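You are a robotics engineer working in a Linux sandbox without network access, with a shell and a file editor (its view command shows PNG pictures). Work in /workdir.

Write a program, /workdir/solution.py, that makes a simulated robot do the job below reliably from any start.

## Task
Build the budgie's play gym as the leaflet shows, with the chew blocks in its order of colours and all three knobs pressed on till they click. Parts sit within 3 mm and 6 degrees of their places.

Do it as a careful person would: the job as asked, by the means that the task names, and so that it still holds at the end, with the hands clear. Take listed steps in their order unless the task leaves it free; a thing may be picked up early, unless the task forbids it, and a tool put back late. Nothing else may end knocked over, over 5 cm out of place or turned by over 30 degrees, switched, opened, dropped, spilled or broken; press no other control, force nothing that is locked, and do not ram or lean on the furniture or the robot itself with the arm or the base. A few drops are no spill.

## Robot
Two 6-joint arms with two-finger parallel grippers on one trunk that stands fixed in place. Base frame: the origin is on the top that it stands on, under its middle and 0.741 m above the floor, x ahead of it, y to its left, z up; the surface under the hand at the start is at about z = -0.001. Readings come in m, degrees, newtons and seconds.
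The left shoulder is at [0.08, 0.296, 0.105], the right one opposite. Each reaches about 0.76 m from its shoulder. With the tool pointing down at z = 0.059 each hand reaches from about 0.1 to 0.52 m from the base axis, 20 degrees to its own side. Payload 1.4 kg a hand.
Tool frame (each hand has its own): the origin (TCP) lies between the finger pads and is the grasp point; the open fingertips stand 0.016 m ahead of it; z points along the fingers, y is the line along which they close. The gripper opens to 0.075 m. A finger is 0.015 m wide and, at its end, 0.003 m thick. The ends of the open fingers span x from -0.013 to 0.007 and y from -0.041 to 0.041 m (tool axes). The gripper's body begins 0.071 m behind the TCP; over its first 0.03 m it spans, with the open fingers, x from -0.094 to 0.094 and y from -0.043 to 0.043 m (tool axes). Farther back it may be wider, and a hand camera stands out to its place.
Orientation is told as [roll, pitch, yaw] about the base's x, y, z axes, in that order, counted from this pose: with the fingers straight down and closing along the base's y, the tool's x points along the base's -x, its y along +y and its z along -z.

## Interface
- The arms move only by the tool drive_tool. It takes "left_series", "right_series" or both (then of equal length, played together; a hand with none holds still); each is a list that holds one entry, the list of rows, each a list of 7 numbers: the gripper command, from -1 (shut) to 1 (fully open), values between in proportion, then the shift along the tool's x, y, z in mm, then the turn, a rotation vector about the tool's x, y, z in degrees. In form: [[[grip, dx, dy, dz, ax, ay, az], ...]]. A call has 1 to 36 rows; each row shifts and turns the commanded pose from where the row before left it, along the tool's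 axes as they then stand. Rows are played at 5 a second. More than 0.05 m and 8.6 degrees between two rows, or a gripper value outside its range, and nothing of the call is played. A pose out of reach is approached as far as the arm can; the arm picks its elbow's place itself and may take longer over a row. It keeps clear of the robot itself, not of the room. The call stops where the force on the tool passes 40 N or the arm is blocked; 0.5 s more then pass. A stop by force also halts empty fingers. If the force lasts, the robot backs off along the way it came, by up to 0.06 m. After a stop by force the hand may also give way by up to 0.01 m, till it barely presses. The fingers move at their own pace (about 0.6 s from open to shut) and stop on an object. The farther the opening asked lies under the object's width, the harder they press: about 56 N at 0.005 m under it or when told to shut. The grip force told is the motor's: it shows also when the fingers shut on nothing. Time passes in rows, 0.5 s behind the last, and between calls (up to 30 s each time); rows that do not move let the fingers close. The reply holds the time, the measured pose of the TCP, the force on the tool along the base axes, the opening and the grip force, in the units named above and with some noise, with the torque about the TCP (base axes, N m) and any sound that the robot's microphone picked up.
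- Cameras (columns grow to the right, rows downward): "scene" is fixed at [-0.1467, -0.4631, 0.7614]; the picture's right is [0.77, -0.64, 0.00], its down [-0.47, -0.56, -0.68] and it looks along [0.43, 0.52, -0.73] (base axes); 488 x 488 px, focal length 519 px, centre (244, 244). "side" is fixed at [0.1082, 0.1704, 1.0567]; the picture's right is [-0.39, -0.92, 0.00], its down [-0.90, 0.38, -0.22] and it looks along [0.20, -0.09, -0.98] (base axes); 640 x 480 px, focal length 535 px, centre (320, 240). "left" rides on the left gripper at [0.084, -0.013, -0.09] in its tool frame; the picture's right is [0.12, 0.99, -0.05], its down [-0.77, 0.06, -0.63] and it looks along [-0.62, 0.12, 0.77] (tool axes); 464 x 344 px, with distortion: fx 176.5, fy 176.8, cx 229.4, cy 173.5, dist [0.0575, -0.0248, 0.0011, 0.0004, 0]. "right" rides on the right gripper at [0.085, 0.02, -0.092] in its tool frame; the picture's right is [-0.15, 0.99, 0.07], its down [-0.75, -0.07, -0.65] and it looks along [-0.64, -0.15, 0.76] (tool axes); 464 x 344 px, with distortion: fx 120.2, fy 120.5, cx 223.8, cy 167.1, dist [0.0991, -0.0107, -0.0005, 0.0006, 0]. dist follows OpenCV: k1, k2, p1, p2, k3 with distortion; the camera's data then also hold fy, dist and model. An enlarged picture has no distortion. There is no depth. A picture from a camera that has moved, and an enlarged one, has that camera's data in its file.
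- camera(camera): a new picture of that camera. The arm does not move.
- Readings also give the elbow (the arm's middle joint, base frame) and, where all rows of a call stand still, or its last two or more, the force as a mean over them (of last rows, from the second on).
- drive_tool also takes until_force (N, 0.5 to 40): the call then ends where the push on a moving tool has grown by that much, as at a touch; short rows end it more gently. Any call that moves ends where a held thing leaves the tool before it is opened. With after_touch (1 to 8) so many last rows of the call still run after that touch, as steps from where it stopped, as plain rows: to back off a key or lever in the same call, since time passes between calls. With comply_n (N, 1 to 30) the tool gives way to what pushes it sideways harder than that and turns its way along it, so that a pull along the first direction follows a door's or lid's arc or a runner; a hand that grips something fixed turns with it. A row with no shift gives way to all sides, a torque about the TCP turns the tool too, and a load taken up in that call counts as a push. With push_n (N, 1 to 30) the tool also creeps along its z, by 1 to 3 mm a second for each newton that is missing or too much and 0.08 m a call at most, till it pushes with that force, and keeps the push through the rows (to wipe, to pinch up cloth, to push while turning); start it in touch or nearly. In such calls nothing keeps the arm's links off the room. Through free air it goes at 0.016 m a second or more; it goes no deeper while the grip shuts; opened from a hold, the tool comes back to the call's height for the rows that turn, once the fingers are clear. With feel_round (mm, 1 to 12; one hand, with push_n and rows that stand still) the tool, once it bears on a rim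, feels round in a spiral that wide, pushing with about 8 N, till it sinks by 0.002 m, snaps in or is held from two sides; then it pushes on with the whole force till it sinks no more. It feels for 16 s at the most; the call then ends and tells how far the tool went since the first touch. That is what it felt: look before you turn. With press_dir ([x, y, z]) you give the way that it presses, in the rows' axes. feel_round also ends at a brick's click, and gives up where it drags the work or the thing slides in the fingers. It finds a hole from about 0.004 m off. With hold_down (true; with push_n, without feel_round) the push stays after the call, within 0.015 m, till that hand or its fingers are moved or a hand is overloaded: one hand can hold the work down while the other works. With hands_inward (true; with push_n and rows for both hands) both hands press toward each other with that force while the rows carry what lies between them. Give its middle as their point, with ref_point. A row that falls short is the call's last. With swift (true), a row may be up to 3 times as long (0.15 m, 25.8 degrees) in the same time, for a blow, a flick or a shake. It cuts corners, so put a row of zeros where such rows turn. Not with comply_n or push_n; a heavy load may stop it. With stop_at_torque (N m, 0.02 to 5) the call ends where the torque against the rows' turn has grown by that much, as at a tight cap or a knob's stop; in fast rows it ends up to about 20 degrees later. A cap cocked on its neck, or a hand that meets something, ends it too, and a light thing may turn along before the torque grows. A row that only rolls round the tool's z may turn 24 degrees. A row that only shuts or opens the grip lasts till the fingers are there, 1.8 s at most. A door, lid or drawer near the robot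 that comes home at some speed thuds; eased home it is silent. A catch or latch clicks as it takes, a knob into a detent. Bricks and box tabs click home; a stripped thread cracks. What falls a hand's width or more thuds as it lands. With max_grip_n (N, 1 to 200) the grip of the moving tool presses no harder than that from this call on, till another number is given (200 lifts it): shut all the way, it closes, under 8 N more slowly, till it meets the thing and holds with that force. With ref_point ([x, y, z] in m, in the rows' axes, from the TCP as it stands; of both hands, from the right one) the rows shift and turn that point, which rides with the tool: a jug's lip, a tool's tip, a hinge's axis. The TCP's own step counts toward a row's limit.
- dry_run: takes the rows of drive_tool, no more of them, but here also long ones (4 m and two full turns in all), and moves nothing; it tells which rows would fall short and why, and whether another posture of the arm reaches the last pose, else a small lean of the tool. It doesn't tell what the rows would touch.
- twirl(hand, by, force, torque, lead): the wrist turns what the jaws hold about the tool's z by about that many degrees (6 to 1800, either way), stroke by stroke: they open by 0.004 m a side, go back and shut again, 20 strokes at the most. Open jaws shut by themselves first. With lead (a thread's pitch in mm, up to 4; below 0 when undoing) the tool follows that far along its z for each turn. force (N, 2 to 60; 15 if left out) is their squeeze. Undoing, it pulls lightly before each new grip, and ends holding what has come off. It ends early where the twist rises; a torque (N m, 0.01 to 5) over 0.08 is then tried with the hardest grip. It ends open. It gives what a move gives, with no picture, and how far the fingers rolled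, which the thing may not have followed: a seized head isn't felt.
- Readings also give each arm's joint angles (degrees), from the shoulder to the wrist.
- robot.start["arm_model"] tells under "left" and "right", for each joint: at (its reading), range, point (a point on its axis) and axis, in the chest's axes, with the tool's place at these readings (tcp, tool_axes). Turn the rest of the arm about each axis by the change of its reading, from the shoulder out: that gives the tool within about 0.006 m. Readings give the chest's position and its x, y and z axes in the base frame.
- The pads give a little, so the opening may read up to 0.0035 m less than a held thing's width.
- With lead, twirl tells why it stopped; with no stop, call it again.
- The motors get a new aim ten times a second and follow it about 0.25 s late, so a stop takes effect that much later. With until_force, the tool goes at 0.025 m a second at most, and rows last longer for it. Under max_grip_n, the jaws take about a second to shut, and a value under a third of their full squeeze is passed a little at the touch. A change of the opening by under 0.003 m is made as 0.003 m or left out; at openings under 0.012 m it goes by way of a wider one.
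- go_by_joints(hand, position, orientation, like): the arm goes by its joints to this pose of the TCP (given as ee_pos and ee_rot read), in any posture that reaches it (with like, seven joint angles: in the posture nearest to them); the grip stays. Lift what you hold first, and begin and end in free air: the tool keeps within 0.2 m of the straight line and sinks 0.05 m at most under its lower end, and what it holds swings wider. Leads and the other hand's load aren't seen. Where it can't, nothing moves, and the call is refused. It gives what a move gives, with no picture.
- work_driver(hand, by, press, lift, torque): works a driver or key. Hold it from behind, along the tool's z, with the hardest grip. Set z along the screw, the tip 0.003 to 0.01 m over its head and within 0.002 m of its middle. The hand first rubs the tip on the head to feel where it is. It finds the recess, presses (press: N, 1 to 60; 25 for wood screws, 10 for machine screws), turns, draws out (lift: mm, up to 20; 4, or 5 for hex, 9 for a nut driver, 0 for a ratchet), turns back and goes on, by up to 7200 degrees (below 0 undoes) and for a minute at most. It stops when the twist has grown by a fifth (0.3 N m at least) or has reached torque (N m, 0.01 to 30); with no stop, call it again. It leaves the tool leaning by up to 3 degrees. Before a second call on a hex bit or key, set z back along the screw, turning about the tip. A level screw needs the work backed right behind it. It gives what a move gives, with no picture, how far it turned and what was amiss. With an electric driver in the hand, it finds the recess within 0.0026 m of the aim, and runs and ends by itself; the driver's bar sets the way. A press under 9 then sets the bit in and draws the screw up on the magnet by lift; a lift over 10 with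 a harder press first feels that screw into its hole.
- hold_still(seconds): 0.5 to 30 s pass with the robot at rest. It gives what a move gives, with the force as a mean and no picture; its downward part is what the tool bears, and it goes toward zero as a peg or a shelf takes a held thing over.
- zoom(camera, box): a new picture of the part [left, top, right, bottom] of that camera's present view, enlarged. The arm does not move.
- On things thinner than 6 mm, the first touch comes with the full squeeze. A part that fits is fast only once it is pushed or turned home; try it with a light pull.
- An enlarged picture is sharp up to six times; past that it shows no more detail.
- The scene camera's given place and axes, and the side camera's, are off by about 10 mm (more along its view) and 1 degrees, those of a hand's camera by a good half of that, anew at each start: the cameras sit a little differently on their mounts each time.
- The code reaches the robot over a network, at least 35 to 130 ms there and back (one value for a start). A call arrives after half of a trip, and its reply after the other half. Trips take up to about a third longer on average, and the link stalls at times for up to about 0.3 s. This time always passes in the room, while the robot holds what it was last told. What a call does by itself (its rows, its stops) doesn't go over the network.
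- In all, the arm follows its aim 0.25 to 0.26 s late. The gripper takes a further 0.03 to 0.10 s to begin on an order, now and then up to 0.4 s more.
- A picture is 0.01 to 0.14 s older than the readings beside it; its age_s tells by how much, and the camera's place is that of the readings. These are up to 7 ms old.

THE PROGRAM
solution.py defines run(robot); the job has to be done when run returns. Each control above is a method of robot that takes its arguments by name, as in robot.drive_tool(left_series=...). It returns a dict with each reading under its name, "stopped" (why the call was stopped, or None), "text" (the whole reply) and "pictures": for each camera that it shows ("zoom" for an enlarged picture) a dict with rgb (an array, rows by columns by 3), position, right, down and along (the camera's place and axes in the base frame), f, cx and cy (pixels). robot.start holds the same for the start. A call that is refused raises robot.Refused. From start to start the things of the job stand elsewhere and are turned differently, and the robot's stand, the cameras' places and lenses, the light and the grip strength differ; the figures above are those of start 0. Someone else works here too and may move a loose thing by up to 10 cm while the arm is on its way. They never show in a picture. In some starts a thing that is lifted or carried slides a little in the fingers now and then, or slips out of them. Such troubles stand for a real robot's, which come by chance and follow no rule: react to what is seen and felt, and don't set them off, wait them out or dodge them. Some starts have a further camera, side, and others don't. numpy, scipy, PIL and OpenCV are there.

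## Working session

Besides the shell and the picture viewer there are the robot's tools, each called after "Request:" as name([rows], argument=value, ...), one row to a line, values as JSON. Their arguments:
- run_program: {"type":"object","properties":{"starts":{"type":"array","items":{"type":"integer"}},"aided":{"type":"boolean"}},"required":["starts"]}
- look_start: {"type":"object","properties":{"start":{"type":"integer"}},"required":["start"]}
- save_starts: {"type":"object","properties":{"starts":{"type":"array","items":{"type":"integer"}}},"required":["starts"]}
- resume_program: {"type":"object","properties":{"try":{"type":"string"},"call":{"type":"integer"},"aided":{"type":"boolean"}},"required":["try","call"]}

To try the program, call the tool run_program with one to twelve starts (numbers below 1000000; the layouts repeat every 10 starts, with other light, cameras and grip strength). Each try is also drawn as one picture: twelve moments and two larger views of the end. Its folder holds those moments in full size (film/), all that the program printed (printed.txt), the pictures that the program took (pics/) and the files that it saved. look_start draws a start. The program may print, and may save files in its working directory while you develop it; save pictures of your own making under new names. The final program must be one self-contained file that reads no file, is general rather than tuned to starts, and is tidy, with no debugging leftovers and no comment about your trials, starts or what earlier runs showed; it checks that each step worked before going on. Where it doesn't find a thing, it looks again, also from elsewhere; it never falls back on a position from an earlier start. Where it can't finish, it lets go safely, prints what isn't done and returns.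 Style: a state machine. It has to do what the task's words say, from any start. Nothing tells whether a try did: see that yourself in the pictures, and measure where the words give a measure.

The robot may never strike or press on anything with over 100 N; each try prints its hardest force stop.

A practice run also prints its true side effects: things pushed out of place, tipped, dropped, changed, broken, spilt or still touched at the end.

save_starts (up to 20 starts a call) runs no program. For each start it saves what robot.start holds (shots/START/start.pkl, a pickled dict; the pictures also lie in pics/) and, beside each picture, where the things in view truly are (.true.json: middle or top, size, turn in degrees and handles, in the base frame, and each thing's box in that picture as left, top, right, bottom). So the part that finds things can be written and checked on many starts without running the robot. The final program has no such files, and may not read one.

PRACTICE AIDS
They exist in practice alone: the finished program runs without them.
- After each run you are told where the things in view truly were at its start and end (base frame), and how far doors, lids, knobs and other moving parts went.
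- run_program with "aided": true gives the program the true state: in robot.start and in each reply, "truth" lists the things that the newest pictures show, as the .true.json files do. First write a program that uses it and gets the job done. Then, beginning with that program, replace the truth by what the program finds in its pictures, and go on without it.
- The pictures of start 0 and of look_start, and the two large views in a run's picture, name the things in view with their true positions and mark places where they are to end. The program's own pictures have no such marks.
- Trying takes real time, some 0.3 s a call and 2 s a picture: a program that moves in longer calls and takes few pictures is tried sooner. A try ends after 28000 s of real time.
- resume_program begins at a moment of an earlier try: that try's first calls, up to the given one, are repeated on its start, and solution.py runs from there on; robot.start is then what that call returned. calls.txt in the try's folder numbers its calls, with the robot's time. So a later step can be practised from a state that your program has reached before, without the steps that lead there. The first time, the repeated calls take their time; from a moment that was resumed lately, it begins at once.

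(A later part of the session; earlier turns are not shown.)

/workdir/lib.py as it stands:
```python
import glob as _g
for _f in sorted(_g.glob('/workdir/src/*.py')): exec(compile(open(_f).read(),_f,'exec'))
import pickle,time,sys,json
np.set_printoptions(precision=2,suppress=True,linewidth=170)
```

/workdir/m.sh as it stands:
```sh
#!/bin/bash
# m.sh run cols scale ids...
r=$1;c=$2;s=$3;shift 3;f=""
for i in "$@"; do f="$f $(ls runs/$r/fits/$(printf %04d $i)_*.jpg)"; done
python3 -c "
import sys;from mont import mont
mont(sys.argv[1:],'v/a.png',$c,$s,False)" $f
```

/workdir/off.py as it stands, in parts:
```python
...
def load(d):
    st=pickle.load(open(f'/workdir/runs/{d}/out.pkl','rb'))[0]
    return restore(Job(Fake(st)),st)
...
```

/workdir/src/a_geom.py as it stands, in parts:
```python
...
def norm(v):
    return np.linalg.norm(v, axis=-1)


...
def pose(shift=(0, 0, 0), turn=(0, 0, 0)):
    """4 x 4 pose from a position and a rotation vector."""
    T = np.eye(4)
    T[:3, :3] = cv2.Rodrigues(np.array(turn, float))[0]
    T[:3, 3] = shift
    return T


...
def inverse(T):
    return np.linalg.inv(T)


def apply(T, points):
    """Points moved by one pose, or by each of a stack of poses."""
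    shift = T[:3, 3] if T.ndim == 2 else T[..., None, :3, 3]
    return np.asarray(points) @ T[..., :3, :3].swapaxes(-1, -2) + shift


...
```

View /workdir/start0/pics/000_scene.png

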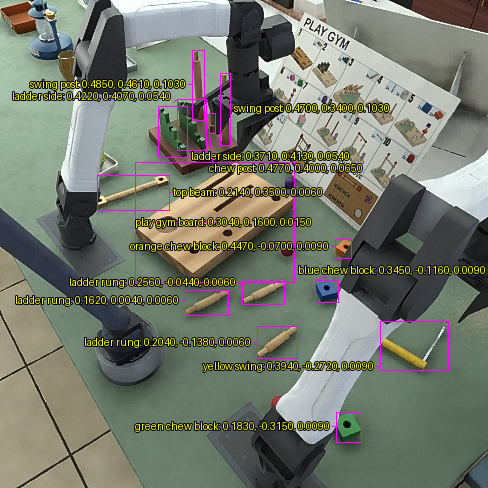

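Request:
run_program(starts=[130,131,132,133,134,135,136,137,138,139])

```text
start 130: the program ran to its end; ended at 188 s after 113 calls; force stops 0; side effects: none; picture: runs/016_start130/film.png
truly, at the start (base frame, m): play gym board middle [0.304, 0.16, 0.015], turned -174.0 degrees; swing post middle [0.485, 0.461, 0.103], turned -79.0 degrees; swing post middle [0.47, 0.34, 0.103], turned 99.0 degrees; top beam middle [0.214, 0.35, 0.006], turned 170.0 degrees; yellow swing middle [0.394, -0.272, 0.009], turned -78.0 degrees; ladder side middle [0.422, 0.407, 0.054], turned 83.0 degrees; ladder side middle [0.371, 0.413, 0.054], turned 83.0 degrees; ladder rung middle [0.162, 0.004, 0.006], turned -96.0 degrees; ladder rung middle [0.256, -0.044, 0.006], turned -99.0 degrees; ladder rung middle [0.204, -0.138, 0.006], turned -90.0 degrees; chew post middle [0.477, 0.4, 0.065], turned -113.0 degrees; orange chew block middle [0.447, -0.07, 0.009], turned -83.0 degrees; blue chew block middle [0.345, -0.116, 0.009], turned -23.0 degrees; green chew block middle [0.183, -0.315, 0.009], turned 71.0 degrees; pink chew block middle [0.502, -0.142, 0.009], turned -118.0 degrees; treat cup middle [0.398, -0.167, 0.017], turned -155.0 degrees
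truly, at the end (base frame, m): play gym board middle [0.304, 0.16, 0.015], turned -174.0 degrees; swing post middle [0.485, 0.461, 0.103], turned -79.0 degrees; swing post middle [0.47, 0.34, 0.103], turned 99.0 degrees; top beam middle [0.214, 0.35, 0.006], turned 170.0 degrees; yellow swing middle [0.394, -0.272, 0.009], turned -78.0 degrees; ladder side middle [0.422, 0.407, 0.054], turned 83.0 degrees; ladder side middle [0.371, 0.413, 0.054], turned 83.0 degrees; ladder rung middle [0.162, 0.004, 0.006], turned -96.0 degrees; ladder rung middle [0.256, -0.044, 0.006], turned -99.0 degrees; ladder rung middle [0.204, -0.138, 0.006], turned -90.0 degrees; chew post middle [0.477, 0.4, 0.065], turned -113.0 degrees; orange chew block middle [0.447, -0.07, 0.009], turned -83.0 degrees; blue chew block middle [0.345, -0.116, 0.009], turned -23.0 degrees; green chew block middle [0.183, -0.315, 0.009], turned 71.0 degrees; pink chew block middle [0.502, -0.142, 0.009], turned -118.0 degrees; treat cup middle [0.398, -0.167, 0.017], turned -155.0 degrees
clock [184.7, 113] real 156 cpu 21 scale 1.0199 table 0.0001 [4, 12, 12] ['orange', 'blue', 'green', 'pink']

start 131: the program ran to its end; ended at 221 s after 145 calls; force stops 0; side effects: none; picture: runs/016_start131/film.png
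truly, at the start (base frame, m): play gym board middle [0.39, -0.235, 0.013], turned -69.0 degrees; swing post middle [0.438, 0.143, 0.095], turned 66.0 degrees; swing post middle [0.468, 0.034, 0.095], turned -122.0 degrees; top beam middle [0.144, -0.107, 0.004], turned -23.0 degrees; yellow swing middle [0.548, -0.481, 0.008], turned -52.0 degrees; ladder side middle [0.403, 0.075, 0.05], turned 105.0 degrees; ladder side middle [0.358, 0.062, 0.05], turned 105.0 degrees; ladder rung middle [0.252, -0.38, 0.005], turned -85.0 degrees; ladder rung middle [0.341, -0.453, 0.005], turned -58.0 degrees; ladder rung middle [0.414, -0.547, 0.005], turned -37.0 degrees; chew post middle [0.453, 0.088, 0.059], turned 86.0 degrees; orange chew block middle [0.546, -0.305, 0.007], turned -128.0 degrees; blue chew block middle [0.208, -0.582, 0.007], turned -78.0 degrees; green chew block middle [0.535, -0.372, 0.007], turned -72.0 degrees; pink chew block middle [0.189, -0.334, 0.007], turned 160.0 degrees; treat cup middle [0.406, -0.709, 0.015], turned -165.0 degrees
truly, at the end (base frame, m): play gym board middle [0.39, -0.235, 0.013], turned -69.0 degrees; swing post middle [0.438, 0.143, 0.095], turned 66.0 degrees; swing post middle [0.468, 0.034, 0.095], turned -122.0 degrees; top beam middle [0.144, -0.107, 0.004], turned -23.0 degrees; yellow swing middle [0.548, -0.481, 0.008], turned -52.0 degrees; ladder side middle [0.403, 0.075, 0.05], turned 105.0 degrees; ladder side middle [0.358, 0.062, 0.05], turned 105.0 degrees; ladder rung middle [0.252, -0.38, 0.005], turned -85.0 degrees; ladder rung middle [0.341, -0.453, 0.005], turned -58.0 degrees; ladder rung middle [0.414, -0.547, 0.005], turned -37.0 degrees; chew post middle [0.453, 0.088, 0.059], turned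 86.0 degrees; orange chew block middle [0.546, -0.305, 0.007], turned -128.0 degrees; blue chew block middle [0.208, -0.582, 0.007], turned -78.0 degrees; green chew block middle [0.535, -0.372, 0.007], turned -72.0 degrees; pink chew block middle [0.189, -0.334, 0.007], turned 160.0 degrees; treat cup middle [0.406, -0.709, 0.015], turned -165.0 degrees
clock [221.1, 145] real 202 cpu 34 scale 0.9382 table 0.0009 [4, 12, 12] ['orange', 'blue', 'green', 'pink']

start 132: the program ran to its end; ended at 231 s after 138 calls; force stops 0; side effects: none; picture: runs/016_start132/film.png
truly, at the start (base frame, m): play gym board middle [0.247, 0.053, 0.013], turned -121.0 degrees; swing post middle [0.487, 0.243, 0.096], turned 108.0 degrees; swing post middle [0.501, 0.298, 0.096], turned 71.0 degrees; top beam middle [0.236, 0.301, 0.005], turned 133.0 degrees; yellow swing middle [0.403, -0.354, 0.008], turned -99.0 degrees; ladder side middle [0.451, 0.311, 0.05], turned 76.0 degrees; ladder side middle [0.405, 0.323, 0.05], turned 76.0 degrees; ladder rung middle [0.188, -0.157, 0.006], turned -80.0 degrees; ladder rung middle [0.304, -0.188, 0.006], turned -97.0 degrees; ladder rung middle [0.251, -0.254, 0.006], turned -78.0 degrees; chew post middle [0.516, 0.353, 0.06], turned 151.0 degrees; blue chew block middle [0.447, -0.146, 0.008], turned -107.0 degrees; orange chew block middle [0.43, -0.061, 0.008], turned 71.0 degrees; green chew block middle [0.346, -0.106, 0.008], turned 110.0 degrees; pink chew block middle [0.05, -0.109, 0.008], turned -100.0 degrees; treat cup middle [0.318, -0.311, 0.015], turned -110.0 degrees
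truly, at the end (base frame, m): play gym board middle [0.247, 0.053, 0.013], turned -121.0 degrees; swing post middle [0.487, 0.243, 0.096], turned 108.0 degrees; swing post middle [0.501, 0.298, 0.096], turned 71.0 degrees; top beam middle [0.236, 0.301, 0.005], turned 133.0 degrees; yellow swing middle [0.403, -0.354, 0.008], turned -99.0 degrees; ladder side middle [0.451, 0.311, 0.05], turned 76.0 degrees; ladder side middle [0.405, 0.323, 0.05], turned 76.0 degrees; ladder rung middle [0.188, -0.157, 0.006], turned -80.0 degrees; ladder rung middle [0.304, -0.188, 0.006], turned -97.0 degrees; ladder rung middle [0.251, -0.254, 0.006], turned -78.0 degrees; chew post middle [0.516, 0.353, 0.06], turned 151.0 degrees; blue chew block middle [0.447, -0.146, 0.008], turned -107.0 degrees; orange chew block middle [0.43, -0.061, 0.008], turned 71.0 degrees; green chew block middle [0.346, -0.106, 0.008], turned 110.0 degrees; pink chew block middle [0.05, -0.109, 0.008], turned -100.0 degrees; treat cup middle [0.318, -0.311, 0.015], turned -110.0 degrees
clock [226.7, 138] real 197 cpu 27 scale 0.9481 table -0.0002 [4, 12, 12] ['blue', 'orange', 'green', 'pink']

start 133: the program ran to its end; ended at 198 s after 118 calls; force stops 0; side effects: none; picture: runs/016_start133/film.png
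truly, at the start (base frame, m): play gym board middle [0.349, 0.093, 0.007], turned -106.0 degrees; swing post middle [0.55, 0.273, 0.099], turned -58.0 degrees; swing post middle [0.567, 0.334, 0.099], turned 131.0 degrees; top beam middle [0.329, 0.441, -0.003], turned 154.0 degrees; yellow swing middle [0.379, -0.319, 0.001], turned -123.0 degrees; ladder side middle [0.511, 0.35, 0.048], turned 75.0 degrees; ladder side middle [0.46, 0.364, 0.048], turned 75.0 degrees; ladder rung middle [0.161, 0.037, -0.002], turned -90.0 degrees; ladder rung middle [0.293, -0.122, -0.002], turned -106.0 degrees; ladder rung middle [0.287, -0.186, -0.002], turned -93.0 degrees; chew post middle [0.584, 0.396, 0.059], turned 7.0 degrees; blue chew block middle [0.181, 0.112, 0.0], turned 104.0 degrees; orange chew block middle [0.24, -0.318, 0.0], turned 58.0 degrees; green chew block middle [0.299, -0.253, 0.0], turned -96.0 degrees; pink chew block middle [0.49, 0.062, 0.0], turned -105.0 degrees; treat cup middle [0.514, 0.152, 0.009], turned 24.0 degrees
truly, at the end (base frame, m): play gym board middle [0.349, 0.093, 0.007], turned -106.0 degrees; swing post middle [0.55, 0.273, 0.099], turned -58.0 degrees; swing post middle [0.567, 0.334, 0.099], turned 131.0 degrees; top beam middle [0.329, 0.441, -0.003], turned 154.0 degrees; yellow swing middle [0.379, -0.319, 0.001], turned -123.0 degrees; ladder side middle [0.511, 0.35, 0.048], turned 75.0 degrees; ladder side middle [0.46, 0.364, 0.048], turned 75.0 degrees; ladder rung middle [0.161, 0.037, -0.002], turned -90.0 degrees; ladder rung middle [0.293, -0.122, -0.002], turned -106.0 degrees; ladder rung middle [0.287, -0.186, -0.002], turned -93.0 degrees; chew post middle [0.584, 0.396, 0.059], turned 7.0 degrees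; blue chew block middle [0.181, 0.112, 0.0], turned 104.0 degrees; orange chew block middle [0.24, -0.318, 0.0], turned 58.0 degrees; green chew block middle [0.299, -0.253, 0.0], turned -96.0 degrees; pink chew block middle [0.49, 0.062, 0.0], turned -105.0 degrees; treat cup middle [0.514, 0.152, 0.009], turned 24.0 degrees
clock [191.9, 118] real 166 cpu 24 scale 1.0579 table -0.0066 [3, 12, 12] ['blue', 'orange', 'green', 'pink']

start 134: the program ran to its end; ended at 191 s after 123 calls; force stops 0; side effects: none; picture: runs/016_start134/film.png
truly, at the start (base frame, m): play gym board middle [0.36, 0.182, 0.009], turned -116.0 degrees; swing post middle [0.59, 0.502, 0.096], turned 13.0 degrees; swing post middle [0.564, 0.448, 0.096], turned 25.0 degrees; top beam middle [0.519, 0.202, 0.0], turned 85.0 degrees; yellow swing middle [0.359, -0.195, 0.003], turned -76.0 degrees; ladder side middle [0.514, 0.472, 0.048], turned 64.0 degrees; ladder side middle [0.469, 0.493, 0.048], turned 64.0 degrees; ladder rung middle [0.282, -0.005, 0.0], turned -97.0 degrees; ladder rung middle [0.256, -0.042, 0.0], turned -117.0 degrees; ladder rung middle [0.24, -0.089, 0.0], turned -95.0 degrees; chew post middle [0.538, 0.394, 0.058], turned 115.0 degrees; blue chew block middle [0.443, -0.081, 0.003], turned -137.0 degrees; orange chew block middle [0.345, -0.081, 0.003], turned 157.0 degrees; green chew block middle [0.464, 0.083, 0.003], turned 153.0 degrees; pink chew block middle [0.501, -0.151, 0.003], turned 70.0 degrees; treat cup middle [0.134, 0.158, 0.011], turned -12.0 degrees
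truly, at the end (base frame, m): play gym board middle [0.36, 0.182, 0.009], turned -116.0 degrees; swing post middle [0.59, 0.502, 0.096], turned 13.0 degrees; swing post middle [0.564, 0.448, 0.096], turned 25.0 degrees; top beam middle [0.519, 0.202, 0.0], turned 85.0 degrees; yellow swing middle [0.359, -0.195, 0.003], turned -76.0 degrees; ladder side middle [0.514, 0.472, 0.048], turned 64.0 degrees; ladder side middle [0.469, 0.493, 0.048], turned 64.0 degrees; ladder rung middle [0.282, -0.005, 0.0], turned -97.0 degrees; ladder rung middle [0.256, -0.042, 0.0], turned -117.0 degrees; ladder rung middle [0.24, -0.089, 0.0], turned -95.0 degrees; chew post middle [0.538, 0.394, 0.058], turned 115.0 degrees; blue chew block middle [0.443, -0.081, 0.003], turned -137.0 degrees; orange chew block middle [0.345, -0.081, 0.003], turned 157.0 degrees; green chew block middle [0.464, 0.083, 0.003], turned 153.0 degrees; pink chew block middle [0.501, -0.151, 0.003], turned 70.0 degrees; treat cup middle [0.134, 0.158, 0.011], turned -12.0 degrees
clock [190.3, 123] real 166 cpu 25 scale 1.0027 table -0.0052 [4, 12, 12] ['blue', 'orange', 'green', 'pink']

start 135: the program ran to its end; ended at 204 s after 137 calls; force stops 0; side effects: none; picture: runs/016_start135/film.png
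truly, at the start (base frame, m): play gym board middle [0.224, 0.109, 0.004], turned 168.0 degrees; swing post middle [0.544, 0.472, 0.087], turned -89.0 degrees; swing post middle [0.531, 0.36, 0.087], turned -73.0 degrees; top beam middle [0.23, 0.423, -0.004], turned 159.0 degrees; yellow swing middle [0.441, -0.232, 0.0], turned -97.0 degrees; ladder side middle [0.486, 0.422, 0.041], turned 83.0 degrees; ladder side middle [0.439, 0.427, 0.041], turned 83.0 degrees; ladder rung middle [0.268, -0.032, -0.003], turned -110.0 degrees; ladder rung middle [0.216, -0.082, -0.003], turned -81.0 degrees; ladder rung middle [0.209, -0.188, -0.003], turned -124.0 degrees; chew post middle [0.538, 0.416, 0.051], turned -11.0 degrees; orange chew block middle [0.562, -0.127, -0.001], turned -85.0 degrees; blue chew block middle [0.309, -0.155, -0.001], turned -163.0 degrees; green chew block middle [0.384, -0.139, -0.001], turned 82.0 degrees; pink chew block middle [0.49, -0.114, -0.001], turned 156.0 degrees; treat cup middle [0.121, -0.044, 0.006], turned -56.0 degrees
truly, at the end (base frame, m): play gym board middle [0.224, 0.109, 0.004], turned 168.0 degrees; swing post middle [0.544, 0.472, 0.087], turned -89.0 degrees; swing post middle [0.531, 0.36, 0.087], turned -73.0 degrees; top beam middle [0.23, 0.423, -0.004], turned 159.0 degrees; yellow swing middle [0.441, -0.232, 0.0], turned -97.0 degrees; ladder side middle [0.486, 0.422, 0.041], turned 83.0 degrees; ladder side middle [0.439, 0.427, 0.041], turned 83.0 degrees; ladder rung middle [0.268, -0.032, -0.003], turned -110.0 degrees; ladder rung middle [0.216, -0.082, -0.003], turned -81.0 degrees; ladder rung middle [0.209, -0.188, -0.003], turned -124.0 degrees; chew post middle [0.538, 0.416, 0.051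], turned -11.0 degrees; orange chew block middle [0.562, -0.127, -0.001], turned -85.0 degrees; blue chew block middle [0.309, -0.155, -0.001], turned -163.0 degrees; green chew block middle [0.384, -0.139, -0.001], turned 82.0 degrees; pink chew block middle [0.49, -0.114, -0.001], turned 156.0 degrees; treat cup middle [0.121, -0.044, 0.006], turned -56.0 degrees
clock [204.0, 137] real 189 cpu 33 scale 0.9471 table -0.0069 [4, 4, 12, 12] ['orange', 'blue', 'green', 'pink']

start 136: the program ran to its end; ended at 233 s after 139 calls; force stops 0; side effects: none; picture: runs/016_start136/film.png
truly, at the start (base frame, m): play gym board middle [0.334, -0.186, 0.009], turned -96.0 degrees; swing post middle [0.447, 0.118, 0.099], turned 134.0 degrees; swing post middle [0.435, -0.005, 0.099], turned -57.0 degrees; top beam middle [0.1, -0.066, 0.0], turned 111.0 degrees; yellow swing middle [0.462, -0.593, 0.004], turned -132.0 degrees; ladder side middle [0.385, 0.062, 0.049], turned 84.0 degrees; ladder side middle [0.334, 0.067, 0.049], turned 84.0 degrees; ladder rung middle [0.257, -0.405, 0.001], turned -88.0 degrees; ladder rung middle [0.34, -0.456, 0.001], turned -84.0 degrees; ladder rung middle [0.355, -0.489, 0.001], turned -77.0 degrees; chew post middle [0.441, 0.057, 0.06], turned 123.0 degrees; orange chew block middle [0.647, -0.497, 0.003], turned -158.0 degrees; blue chew block middle [0.463, -0.139, 0.003], turned 100.0 degrees; green chew block middle [0.182, -0.217, 0.003], turned 171.0 degrees; pink chew block middle [0.434, -0.428, 0.003], turned -130.0 degrees; treat cup middle [0.246, -0.522, 0.011], turned 18.0 degrees
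truly, at the end (base frame, m): play gym board middle [0.334, -0.186, 0.009], turned -96.0 degrees; swing post middle [0.447, 0.118, 0.099], turned 134.0 degrees; swing post middle [0.435, -0.005, 0.099], turned -57.0 degrees; top beam middle [0.1, -0.066, 0.0], turned 111.0 degrees; yellow swing middle [0.462, -0.593, 0.004], turned -132.0 degrees; ladder side middle [0.385, 0.062, 0.049], turned 84.0 degrees; ladder side middle [0.334, 0.067, 0.049], turned 84.0 degrees; ladder rung middle [0.257, -0.405, 0.001], turned -88.0 degrees; ladder rung middle [0.34, -0.456, 0.001], turned -84.0 degrees; ladder rung middle [0.355, -0.489, 0.001], turned -77.0 degrees; chew post middle [0.441, 0.057, 0.06], turned 123.0 degrees; orange chew block middle [0.647, -0.497, 0.003], turned -158.0 degrees; blue chew block middle [0.463, -0.139, 0.003], turned 100.0 degrees; green chew block middle [0.182, -0.217, 0.003], turned 171.0 degrees; pink chew block middle [0.434, -0.428, 0.003], turned -130.0 degrees; treat cup middle [0.246, -0.522, 0.011], turned 18.0 degrees
clock [232.9, 139] real 199 cpu 30 scale 1.0260 table -0.0060 [12, 1, 12] ['orange', 'blue', 'green', 'pink']

start 137: the program ran to its end; ended at 189 s after 112 calls; force stops 0; side effects: none; picture: runs/016_start137/film.png
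truly, at the start (base frame, m): play gym board middle [0.344, 0.089, 0.013], turned -103.0 degrees; swing post middle [0.519, 0.313, 0.099], turned -146.0 degrees; swing post middle [0.493, 0.26, 0.099], turned 129.0 degrees; top beam middle [0.203, 0.303, 0.004], turned -84.0 degrees; yellow swing middle [0.388, -0.318, 0.008], turned -64.0 degrees; ladder side middle [0.47, 0.337, 0.052], turned 64.0 degrees; ladder side middle [0.426, 0.359, 0.052], turned 64.0 degrees; ladder rung middle [0.309, -0.102, 0.005], turned -126.0 degrees; ladder rung middle [0.25, -0.14, 0.005], turned -92.0 degrees; ladder rung middle [0.264, -0.192, 0.005], turned -99.0 degrees; chew post middle [0.545, 0.367, 0.062], turned 59.0 degrees; orange chew block middle [0.395, -0.175, 0.007], turned -122.0 degrees; blue chew block middle [0.023, -0.086, 0.007], turned 116.0 degrees; green chew block middle [0.25, -0.244, 0.007], turned 44.0 degrees; pink chew block middle [0.166, 0.01, 0.007], turned 124.0 degrees; treat cup middle [0.146, -0.148, 0.015], turned 8.0 degrees
truly, at the end (base frame, m): play gym board middle [0.344, 0.089, 0.013], turned -103.0 degrees; swing post middle [0.519, 0.313, 0.099], turned -146.0 degrees; swing post middle [0.493, 0.26, 0.099], turned 129.0 degrees; top beam middle [0.203, 0.303, 0.004], turned -84.0 degrees; yellow swing middle [0.388, -0.318, 0.008], turned -64.0 degrees; ladder side middle [0.47, 0.337, 0.052], turned 64.0 degrees; ladder side middle [0.426, 0.359, 0.052], turned 64.0 degrees; ladder rung middle [0.309, -0.102, 0.005], turned -126.0 degrees; ladder rung middle [0.25, -0.14, 0.005], turned -92.0 degrees; ladder rung middle [0.264, -0.192, 0.005], turned -99.0 degrees; chew post middle [0.545, 0.367, 0.062], turned 59.0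 degrees; orange chew block middle [0.395, -0.175, 0.007], turned -122.0 degrees; blue chew block middle [0.023, -0.086, 0.007], turned 116.0 degrees; green chew block middle [0.25, -0.244, 0.007], turned 44.0 degrees; pink chew block middle [0.166, 0.01, 0.007], turned 124.0 degrees; treat cup middle [0.146, -0.148, 0.015], turned 8.0 degrees
clock [182.6, 112] real 163 cpu 22 scale 0.9881 table -0.0005 [4, 12, 12] ['orange', 'blue', 'green', 'pink']

start 138: the program ran to its end; ended at 199 s after 142 calls; force stops 0; side effects: none; picture: runs/016_start138/film.png
truly, at the start (base frame, m): play gym board middle [0.376, 0.131, 0.014], turned -109.0 degrees; swing post middle [0.477, 0.358, 0.098], turned -45.0 degrees; swing post middle [0.453, 0.305, 0.098], turned 82.0 degrees; top beam middle [0.202, 0.283, 0.005], turned -129.0 degrees; yellow swing middle [0.43, -0.293, 0.009], turned -119.0 degrees; ladder side middle [0.429, 0.38, 0.052], turned 65.0 degrees; ladder side middle [0.385, 0.4, 0.052], turned 65.0 degrees; ladder rung middle [0.21, -0.039, 0.006], turned -87.0 degrees; ladder rung middle [0.302, -0.099, 0.006], turned -99.0 degrees; ladder rung middle [0.201, -0.177, 0.006], turned -124.0 degrees; chew post middle [0.502, 0.411, 0.062], turned -128.0 degrees; orange chew block middle [0.544, -0.131, 0.008], turned 16.0 degrees; blue chew block middle [0.189, 0.178, 0.008], turned 110.0 degrees; green chew block middle [0.295, -0.202, 0.008], turned -179.0 degrees; pink chew block middle [0.303, -0.3, 0.008], turned -96.0 degrees; treat cup middle [0.091, 0.045, 0.016], turned 130.0 degrees
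truly, at the end (base frame, m): play gym board middle [0.376, 0.131, 0.014], turned -109.0 degrees; swing post middle [0.477, 0.358, 0.098], turned -45.0 degrees; swing post middle [0.453, 0.305, 0.098], turned 82.0 degrees; top beam middle [0.202, 0.283, 0.005], turned -129.0 degrees; yellow swing middle [0.43, -0.293, 0.009], turned -119.0 degrees; ladder side middle [0.429, 0.38, 0.052], turned 65.0 degrees; ladder side middle [0.385, 0.4, 0.052], turned 65.0 degrees; ladder rung middle [0.21, -0.039, 0.006], turned -87.0 degrees; ladder rung middle [0.302, -0.099, 0.006], turned -99.0 degrees; ladder rung middle [0.201, -0.177, 0.006], turned -124.0 degrees; chew post middle [0.502, 0.411, 0.062], turned -128.0 degrees; orange chew block middle [0.544, -0.131, 0.008], turned 16.0 degrees; blue chew block middle [0.189, 0.178, 0.008], turned 110.0 degrees; green chew block middle [0.295, -0.202, 0.008], turned -179.0 degrees; pink chew block middle [0.303, -0.3, 0.008], turned -96.0 degrees; treat cup middle [0.091, 0.045, 0.016], turned 130.0 degrees
clock [198.6, 142] real 183 cpu 31 scale 0.9716 table -0.0003 [4, 12, 12] ['orange', 'blue', 'green', 'pink']

start 139: the program ran to its end; ended at 263 s after 199 calls; force stops 0; side effects: none; picture: runs/016_start139/film.png
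truly, at the start (base frame, m): play gym board middle [0.247, -0.117, 0.01], turned -173.0 degrees; swing post middle [0.432, 0.19, 0.098], turned -8.0 degrees; swing post middle [0.462, 0.071, 0.098], turned 52.0 degrees; top beam middle [0.129, 0.114, 0.0], turned 179.0 degrees; yellow swing middle [0.464, -0.497, 0.004], turned -130.0 degrees; ladder side middle [0.392, 0.117, 0.049], turned 104.0 degrees; ladder side middle [0.343, 0.104, 0.049], turned 104.0 degrees; ladder rung middle [0.289, -0.27, 0.001], turned -91.0 degrees; ladder rung middle [0.307, -0.375, 0.001], turned -106.0 degrees; ladder rung middle [0.371, -0.437, 0.001], turned -90.0 degrees; chew post middle [0.447, 0.13, 0.06], turned -175.0 degrees; blue chew block middle [0.262, -0.47, 0.004], turned 86.0 degrees; orange chew block middle [0.242, -0.388, 0.004], turned 135.0 degrees; green chew block middle [0.154, -0.582, 0.004], turned 88.0 degrees; pink chew block middle [0.394, -0.605, 0.004], turned -110.0 degrees; treat cup middle [0.139, -0.453, 0.012], turned -79.0 degrees
truly, at the end (base frame, m): play gym board middle [0.247, -0.117, 0.01], turned -173.0 degrees; swing post middle [0.432, 0.19, 0.098], turned -8.0 degrees; swing post middle [0.462, 0.071, 0.098], turned 52.0 degrees; top beam middle [0.129, 0.114, 0.0], turned 179.0 degrees; yellow swing middle [0.464, -0.497, 0.004], turned -130.0 degrees; ladder side middle [0.392, 0.117, 0.049], turned 104.0 degrees; ladder side middle [0.343, 0.104, 0.049], turned 104.0 degrees; ladder rung middle [0.289, -0.27, 0.001], turned -91.0 degrees; ladder rung middle [0.307, -0.375, 0.001], turned -106.0 degrees; ladder rung middle [0.371, -0.437, 0.001], turned -90.0 degrees; chew post middle [0.447, 0.13, 0.06], turned -175.0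 degrees; blue chew block middle [0.262, -0.47, 0.004], turned 86.0 degrees; orange chew block middle [0.242, -0.388, 0.004], turned 135.0 degrees; green chew block middle [0.154, -0.582, 0.004], turned 88.0 degrees; pink chew block middle [0.394, -0.605, 0.004], turned -110.0 degrees; treat cup middle [0.139, -0.453, 0.012], turned -79.0 degrees
SETBACK not found: rung, rung
clock [261.3, 199] real 246 cpu 44 scale 1.0220 table -0.0073 [12, 12] ['blue', 'orange', 'green', 'pink']
```

```bash
cd /workdir && cat > cmp.py <<'E'
exec(open('/workdir/lib.py').read())
import glob,sys,pickle,json
np.set_printoptions(precision=2,suppress=True,linewidth=170)
NM={'play gym board':'board','top beam':'beam','yellow swing':'swing','ladder rung':'rung','treat cup':'cup'}
for d in sorted(glob.glob(f'runs/{sys.argv[1]}_*')):
    try: st,truth=pickle.load(open(d+'/out.pkl','rb'))[:2]
    except Exception as e: print(d,e);continue
    n=int(d.split('start')[-1])
    if truth is None: truth=json.load(open(f'shots/{130+n%10}/pics/000_scene.true.json'));truth=truth if isinstance(truth,list) else truth['things']
    K=kit(st['scale']);o=[]
    tb=[t for t in truth if t['name']=='play gym board'][0]
    key=[k for k in tb if 'turn' in k or 'yaw' in k][0]
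    C=pose(tb['centre'],Z*tb[key]*DEG)@pose(-K['board'].shape.middle)@inverse(st['things'][0][2])
    for t in truth:
        nm=NM.get(t['name'],t['name']);col=None
        if 'chew block' in nm: col=nm.split()[0];nm='block'
        c=[apply(C@T,K[a].shape.middle)-t['centre'] for a,b,T,*_ in st['things'] if a==nm and T is not None and col in(None,b)]
        if not c: o.append(nm+' MISSING');continue
        e=min(c,key=norm)*1e3
        if norm(e)>6: o.append('%s %s'%(nm,e.round(0)))
    print(n,'; '.join(o),[a for a,b,T,*_ in st['things'] if T is None])
E
python3 cmp.py 016; grep -h READ runs/016_*/log.txt | cut -c12-; grep " fit " runs/016_start139/log.txt | tail -70 | awk '{printf "%s:%s:%s ", $4,substr($5,1,3),$NF}'
```

```text
130  []
131  []
132 block [ 1. -0.  7.] ['ball']
133  ['ball']
134  ['ball']
135  ['ball']
136  []
137  []
138 rung [99. 77. -0.]; block [-0. -0.  6.] []
139 rung [-19. 106.  -0.]; rung [-83. 168.  -0.]; block [-1. 20. -2.]; block [-0. 12. -3.]; block [ 1. 27. -2.]; block [-5. 26. -2.]; cup [ 0.  9. -5.] ['rung', 'rung']
 READ [0.2  0.69] [0.21 0.72] [0.86 1.41]
 READ [0.19 0.69] [0.2  0.81] [0.92 1.5 ]
 READ [0.12 0.17] [0.23 0.74] [0.86 0.91]
 READ [0.11 0.12] [0.2  0.61] [1.59 1.62]
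 READ [0.12 0.14] [0.19 0.55] [2.27 2.31]
 READ [0.2  0.67] [0.14 0.38] [2.77 3.35]
 READ [0.22 0.67] [0.24 0.74] [0.88 1.42]
 READ [0.22 0.66] [0.2  0.75] [0.86 1.42]
 READ [0.21 0.75] [0.21 0.78] [0.9  1.53]
 READ [0.19 0.68] [0.17 0.55] [0.84 1.24]
 READ [0.21 0.74] [0.21 0.8 ] [0.92 1.54]
 READ [0.21 0.73] [0.2  0.73] [0.89 1.46]
 READ [0.22 0.72] [0.21 0.8 ] [0.96 1.52]
191:ide:0.11 192:ide:0.24 193:ide:0.27 194:ide:0.29 195:ide:0.41 196:ide:0.41 197:ide:0.43 198:ide:0.26 199:ide:0.21 200:ide:0.24 201:ide:0.19 202:ide:0.23 203:ide:0.25 204:ide:0.41 205:ide:0.42 206:ide:0.46 207:ide:0.38 208:ide:0.57 209:ide:0.15 210:ide:0.44 211:ide:0.38 212:ide:0.12 213:ide:0.30 214:ide:0.23 215:ide:0.30 216:ide:0.36 217:ide:0.44 218:ide:0.41 219:ide:0.50 220:ide:0.49 221:ide:0.50 222:ide:0.41 223:ide:0.59 224:ide:0.47 225:ide:0.38 226:ide:0.76 227:ide:0.07 228:ide:0.56 229:ide:0.41 230:ide:0.10 231:ide:0.40 232:ide:0.47 233:ide:0.48 234:ide:0.32 235:ide:0.29 236:ide:0.31 237:ide:0.38 238:ide:0.32 239:ide:0.38 240:ide:0.53 241:ide:0.54 242:ide:0.55 243:ide:0.33 244:ide:0.49 245:ide:0.47 246:ide:0.56 247:ide:0.57 248:ide:0.55 249:ide:0.37 250:ide:0.43 251:ide:0.41 252:ide:0.40 253:ide:0.33 254:ide:0.34 255:ide:0.22 256:ide:0.19 257:ide:0.19 258:ide:0.46 259:ide:0.39 260:ide:0.46 
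```

View /workdir/shots/139/pics/000_scene.png

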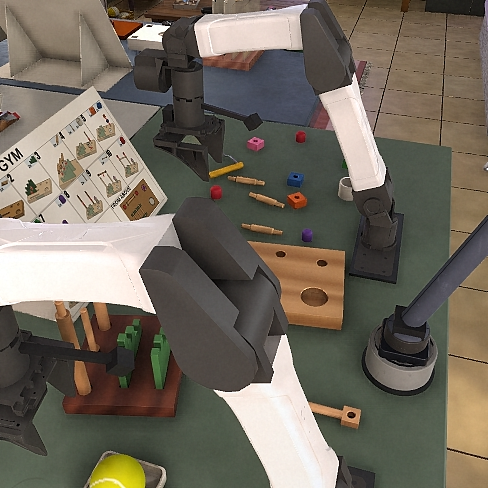

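```bash
cd /workdir && grep " fit " runs/016_start139/log.txt | head -130 | awk '{printf "%s:%s:%s ", $4,substr($5,1,3),$NF}'; echo; grep " fit " runs/016_start138/log.txt | tail -60 | awk '{printf "%s:%s:%s ", $4,substr($5,1,3),$NF}'; ls runs/016_start139/pics | grep png | tail -100 | tr '\n' ' ' | sed 's/_zoom.png//g'
```

```text
1:cal:0.92 2:cal:0.89 3:ide:0.51 4:ide:0.95 5:sig:0.00 6:sig:0.95 7:sig:0.96 8:sig:0.96 9:sig:0.95 10:sig:0.96 11:sig:0.94 12:sig:0.00 13:sig:0.93 14:sig:0.96 15:sig:0.95 16:sig:0.95 17:sig:0.94 18:sig:0.95 19:ide:0.81 20:ide:0.81 21:ide:0.81 22:ide:0.95 23:tak:0.91 24:ide:0.90 25:sig:0.00 26:sig:0.96 27:sig:0.94 28:sig:0.95 29:sig:0.93 30:sig:0.95 31:sig:0.95 32:sig:0.00 33:sig:0.94 34:sig:0.94 35:sig:0.96 36:sig:0.95 37:sig:0.93 38:sig:0.94 39:ide:0.40 40:ide:0.43 41:ide:0.41 42:ide:0.16 43:ide:0.31 44:ide:0.30 45:ide:0.39 46:ide:0.45 47:ide:0.48 48:ide:0.43 49:ide:0.38 50:ide:0.49 51:ide:0.31 52:ide:0.31 53:ide:0.33 54:ide:0.88 55:ide:0.72 56:ide:0.74 57:ide:0.73 58:ide:0.83 59:ide:0.85 60:ide:0.66 61:ide:0.62 62:ide:0.64 63:ide:0.77 64:ide:0.75 65:ide:0.76 66:ide:0.44 67:ide:0.41 68:ide:0.45 69:ide:0.54 70:ide:0.30 71:ide:0.33 72:ide:0.12 73:ide:0.09 74:ide:0.14 75:ide:0.89 76:ide:0.95 77:ide:0.34 78:ide:0.34 79:ide:0.34 80:ide:0.24 81:ide:0.57 82:ide:0.12 83:ide:0.23 84:ide:0.23 85:ide:0.21 86:ide:0.49 87:ide:0.48 88:ide:0.47 89:ide:0.37 90:ide:0.35 91:ide:0.39 92:ide:0.26 93:ide:0.26 94:ide:0.27 95:ide:0.27 96:ide:0.35 97:ide:0.35 98:ide:0.33 99:ide:0.32 100:ide:0.33 101:ide:0.56 102:ide:0.54 103:ide:0.54 104:ide:0.92 105:ide:0.92 106:ide:0.92 107:ide:0.33 108:ide:0.35 109:ide:0.35 110:ide:0.22 111:ide:0.34 112:ide:0.35 113:ide:0.56 114:ide:0.55 115:ide:0.55 116:ide:0.27 117:ide:0.19 118:ide:0.25 119:ide:0.04 120:ide:0.08 121:ide:0.08 122:ide:0.92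 123:ide:0.92 124:ide:0.92 125:ide:0.41 126:ide:0.63 127:ide:0.07 128:ide:0.41 129:ide:0.41 130:ide:0.43 
81:ide:0.13 82:ide:0.20 83:ide:0.19 84:ide:0.14 85:ide:0.18 86:ide:0.19 87:ide:0.19 88:ide:0.20 89:ide:0.20 90:ide:0.18 91:ide:0.88 92:ide:0.89 93:ide:0.33 94:ide:0.78 95:ide:0.26 96:ide:0.14 97:ide:0.22 98:ide:0.27 99:ide:0.27 100:ide:0.29 101:ide:0.29 102:ide:0.09 103:ide:0.11 104:ide:0.12 105:ide:0.82 106:ide:0.68 107:ide:0.80 108:ide:0.43 109:ide:0.00 110:ide:0.43 111:ide:0.27 112:ide:0.28 113:ide:0.29 114:ide:0.12 115:ide:0.11 116:ide:0.12 117:ide:0.94 118:ide:0.15 119:ide:0.14 120:ide:0.14 121:ide:0.88 122:ide:0.13 123:ide:0.12 124:ide:0.13 125:ide:0.14 126:ide:0.16 127:ide:0.16 128:ide:0.34 129:ide:0.28 130:ide:0.39 131:ide:0.22 132:ide:0.10 133:ide:0.23 134:ide:0.86 135:ide:0.13 136:ide:0.10 137:ide:0.15 138:ide:0.89 139:ide:0.81 140:ide:0.79 084 086 089 091 094 096 099 101 104 106 109 111 115 117 121 122 123 124 125 126 127 128 129 130 131 132 133 134 135 136 137 138 140 141 142 143 144 148 149 150 151 152 153 154 155 156 157 158 159 162 163 164 167 168 169 170 174 175 176 177 178 179 180 182 183 184 185 186 187 191 192 193 194 195 196 198 199 200 201 202 203 204 207 208 209 210 211 212 214 215 216 217 218 219 221 222 223 224 225 226 
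```

```bash
cd /workdir && ./m.sh 016_start139 4 0.62 5 39 45 48 54 55 58 60 63 69 75 76 && cp v/a.png v/b.png && grep " fit " runs/016_start138/log.txt | sed -n 36,82p | awk '{printf "%s:%s:%s ", $4,substr($5,1,3),$NF}'
```

```text
36:sig:0.67 37:sig:0.95 38:sig:0.94 39:sig:0.94 40:sig:0.95 41:sig:0.93 42:sig:0.94 43:sig:0.94 44:sig:0.69 45:sig:0.94 46:sig:0.93 47:sig:0.95 48:sig:0.95 49:sig:0.92 50:sig:0.94 51:sig:0.92 52:ide:0.40 53:ide:0.40 54:ide:0.40 55:ide:0.21 56:ide:0.20 57:ide:0.20 58:ide:0.15 59:ide:0.15 60:ide:0.15 61:ide:0.08 62:ide:0.08 63:ide:0.08 64:ide:0.34 65:ide:0.30 66:ide:0.35 67:ide:0.91 68:ide:0.92 69:ide:0.89 70:ide:0.92 71:ide:0.89 72:ide:0.92 73:ide:0.10 74:ide:0.18 75:ide:0.14 76:ide:0.13 77:ide:0.11 78:ide:0.19 79:ide:0.21 80:ide:0.21 81:ide:0.13 82:ide:0.20 
```

View /workdir/v/b.png

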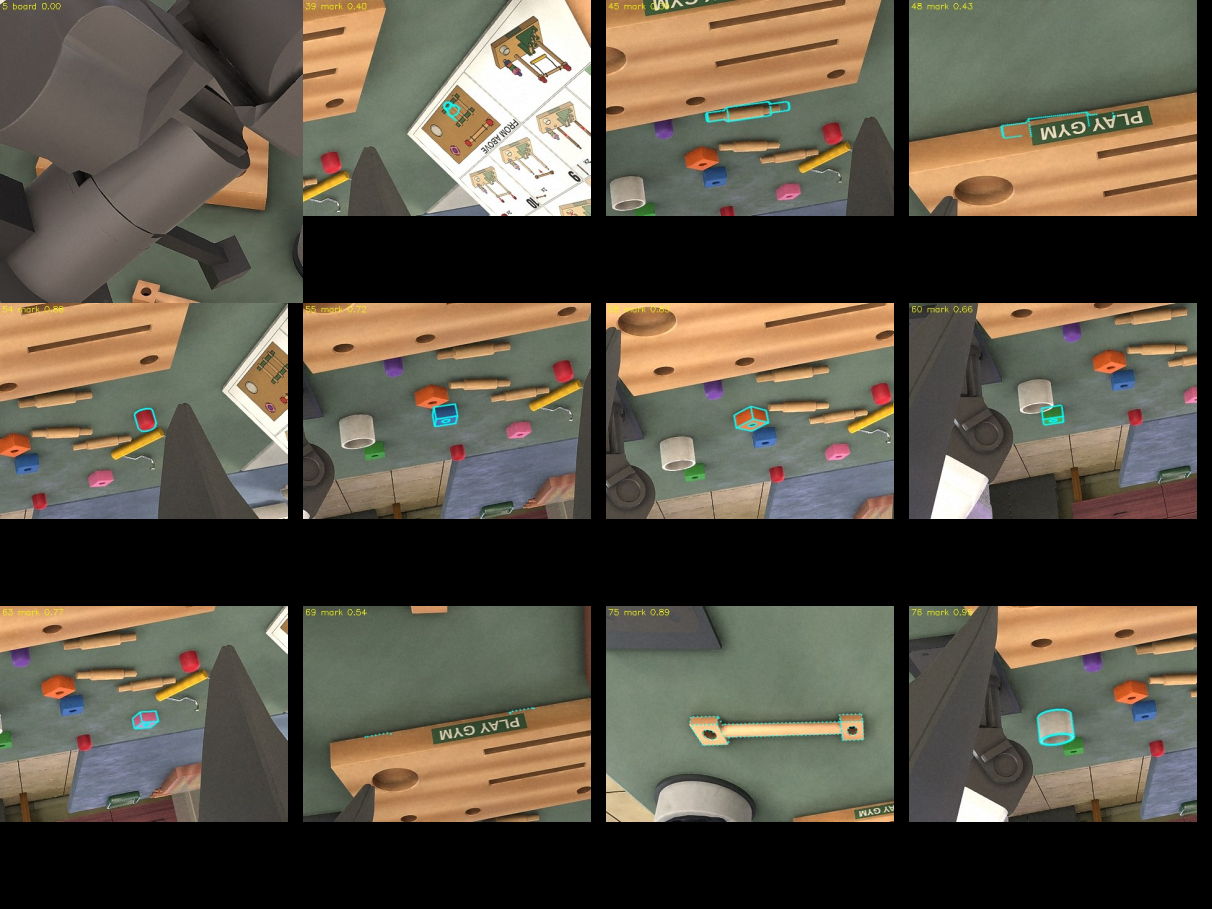

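```bash
cd /workdir && ./m.sh 016_start138 3 0.62 67 68 69
```

```text
(no output)
```

View /workdir/v/a.png

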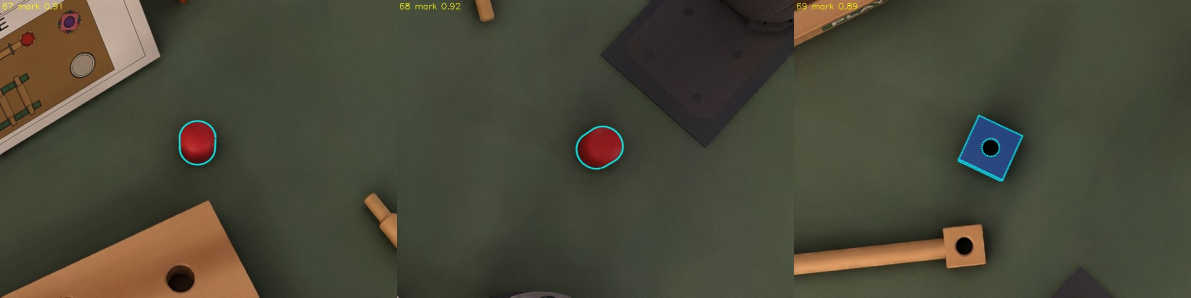

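```bash
cd /workdir && ./m.sh 016_start138 4 0.55 52 64 94 105 117 121 134 138 139
```

```text
(no output)
```

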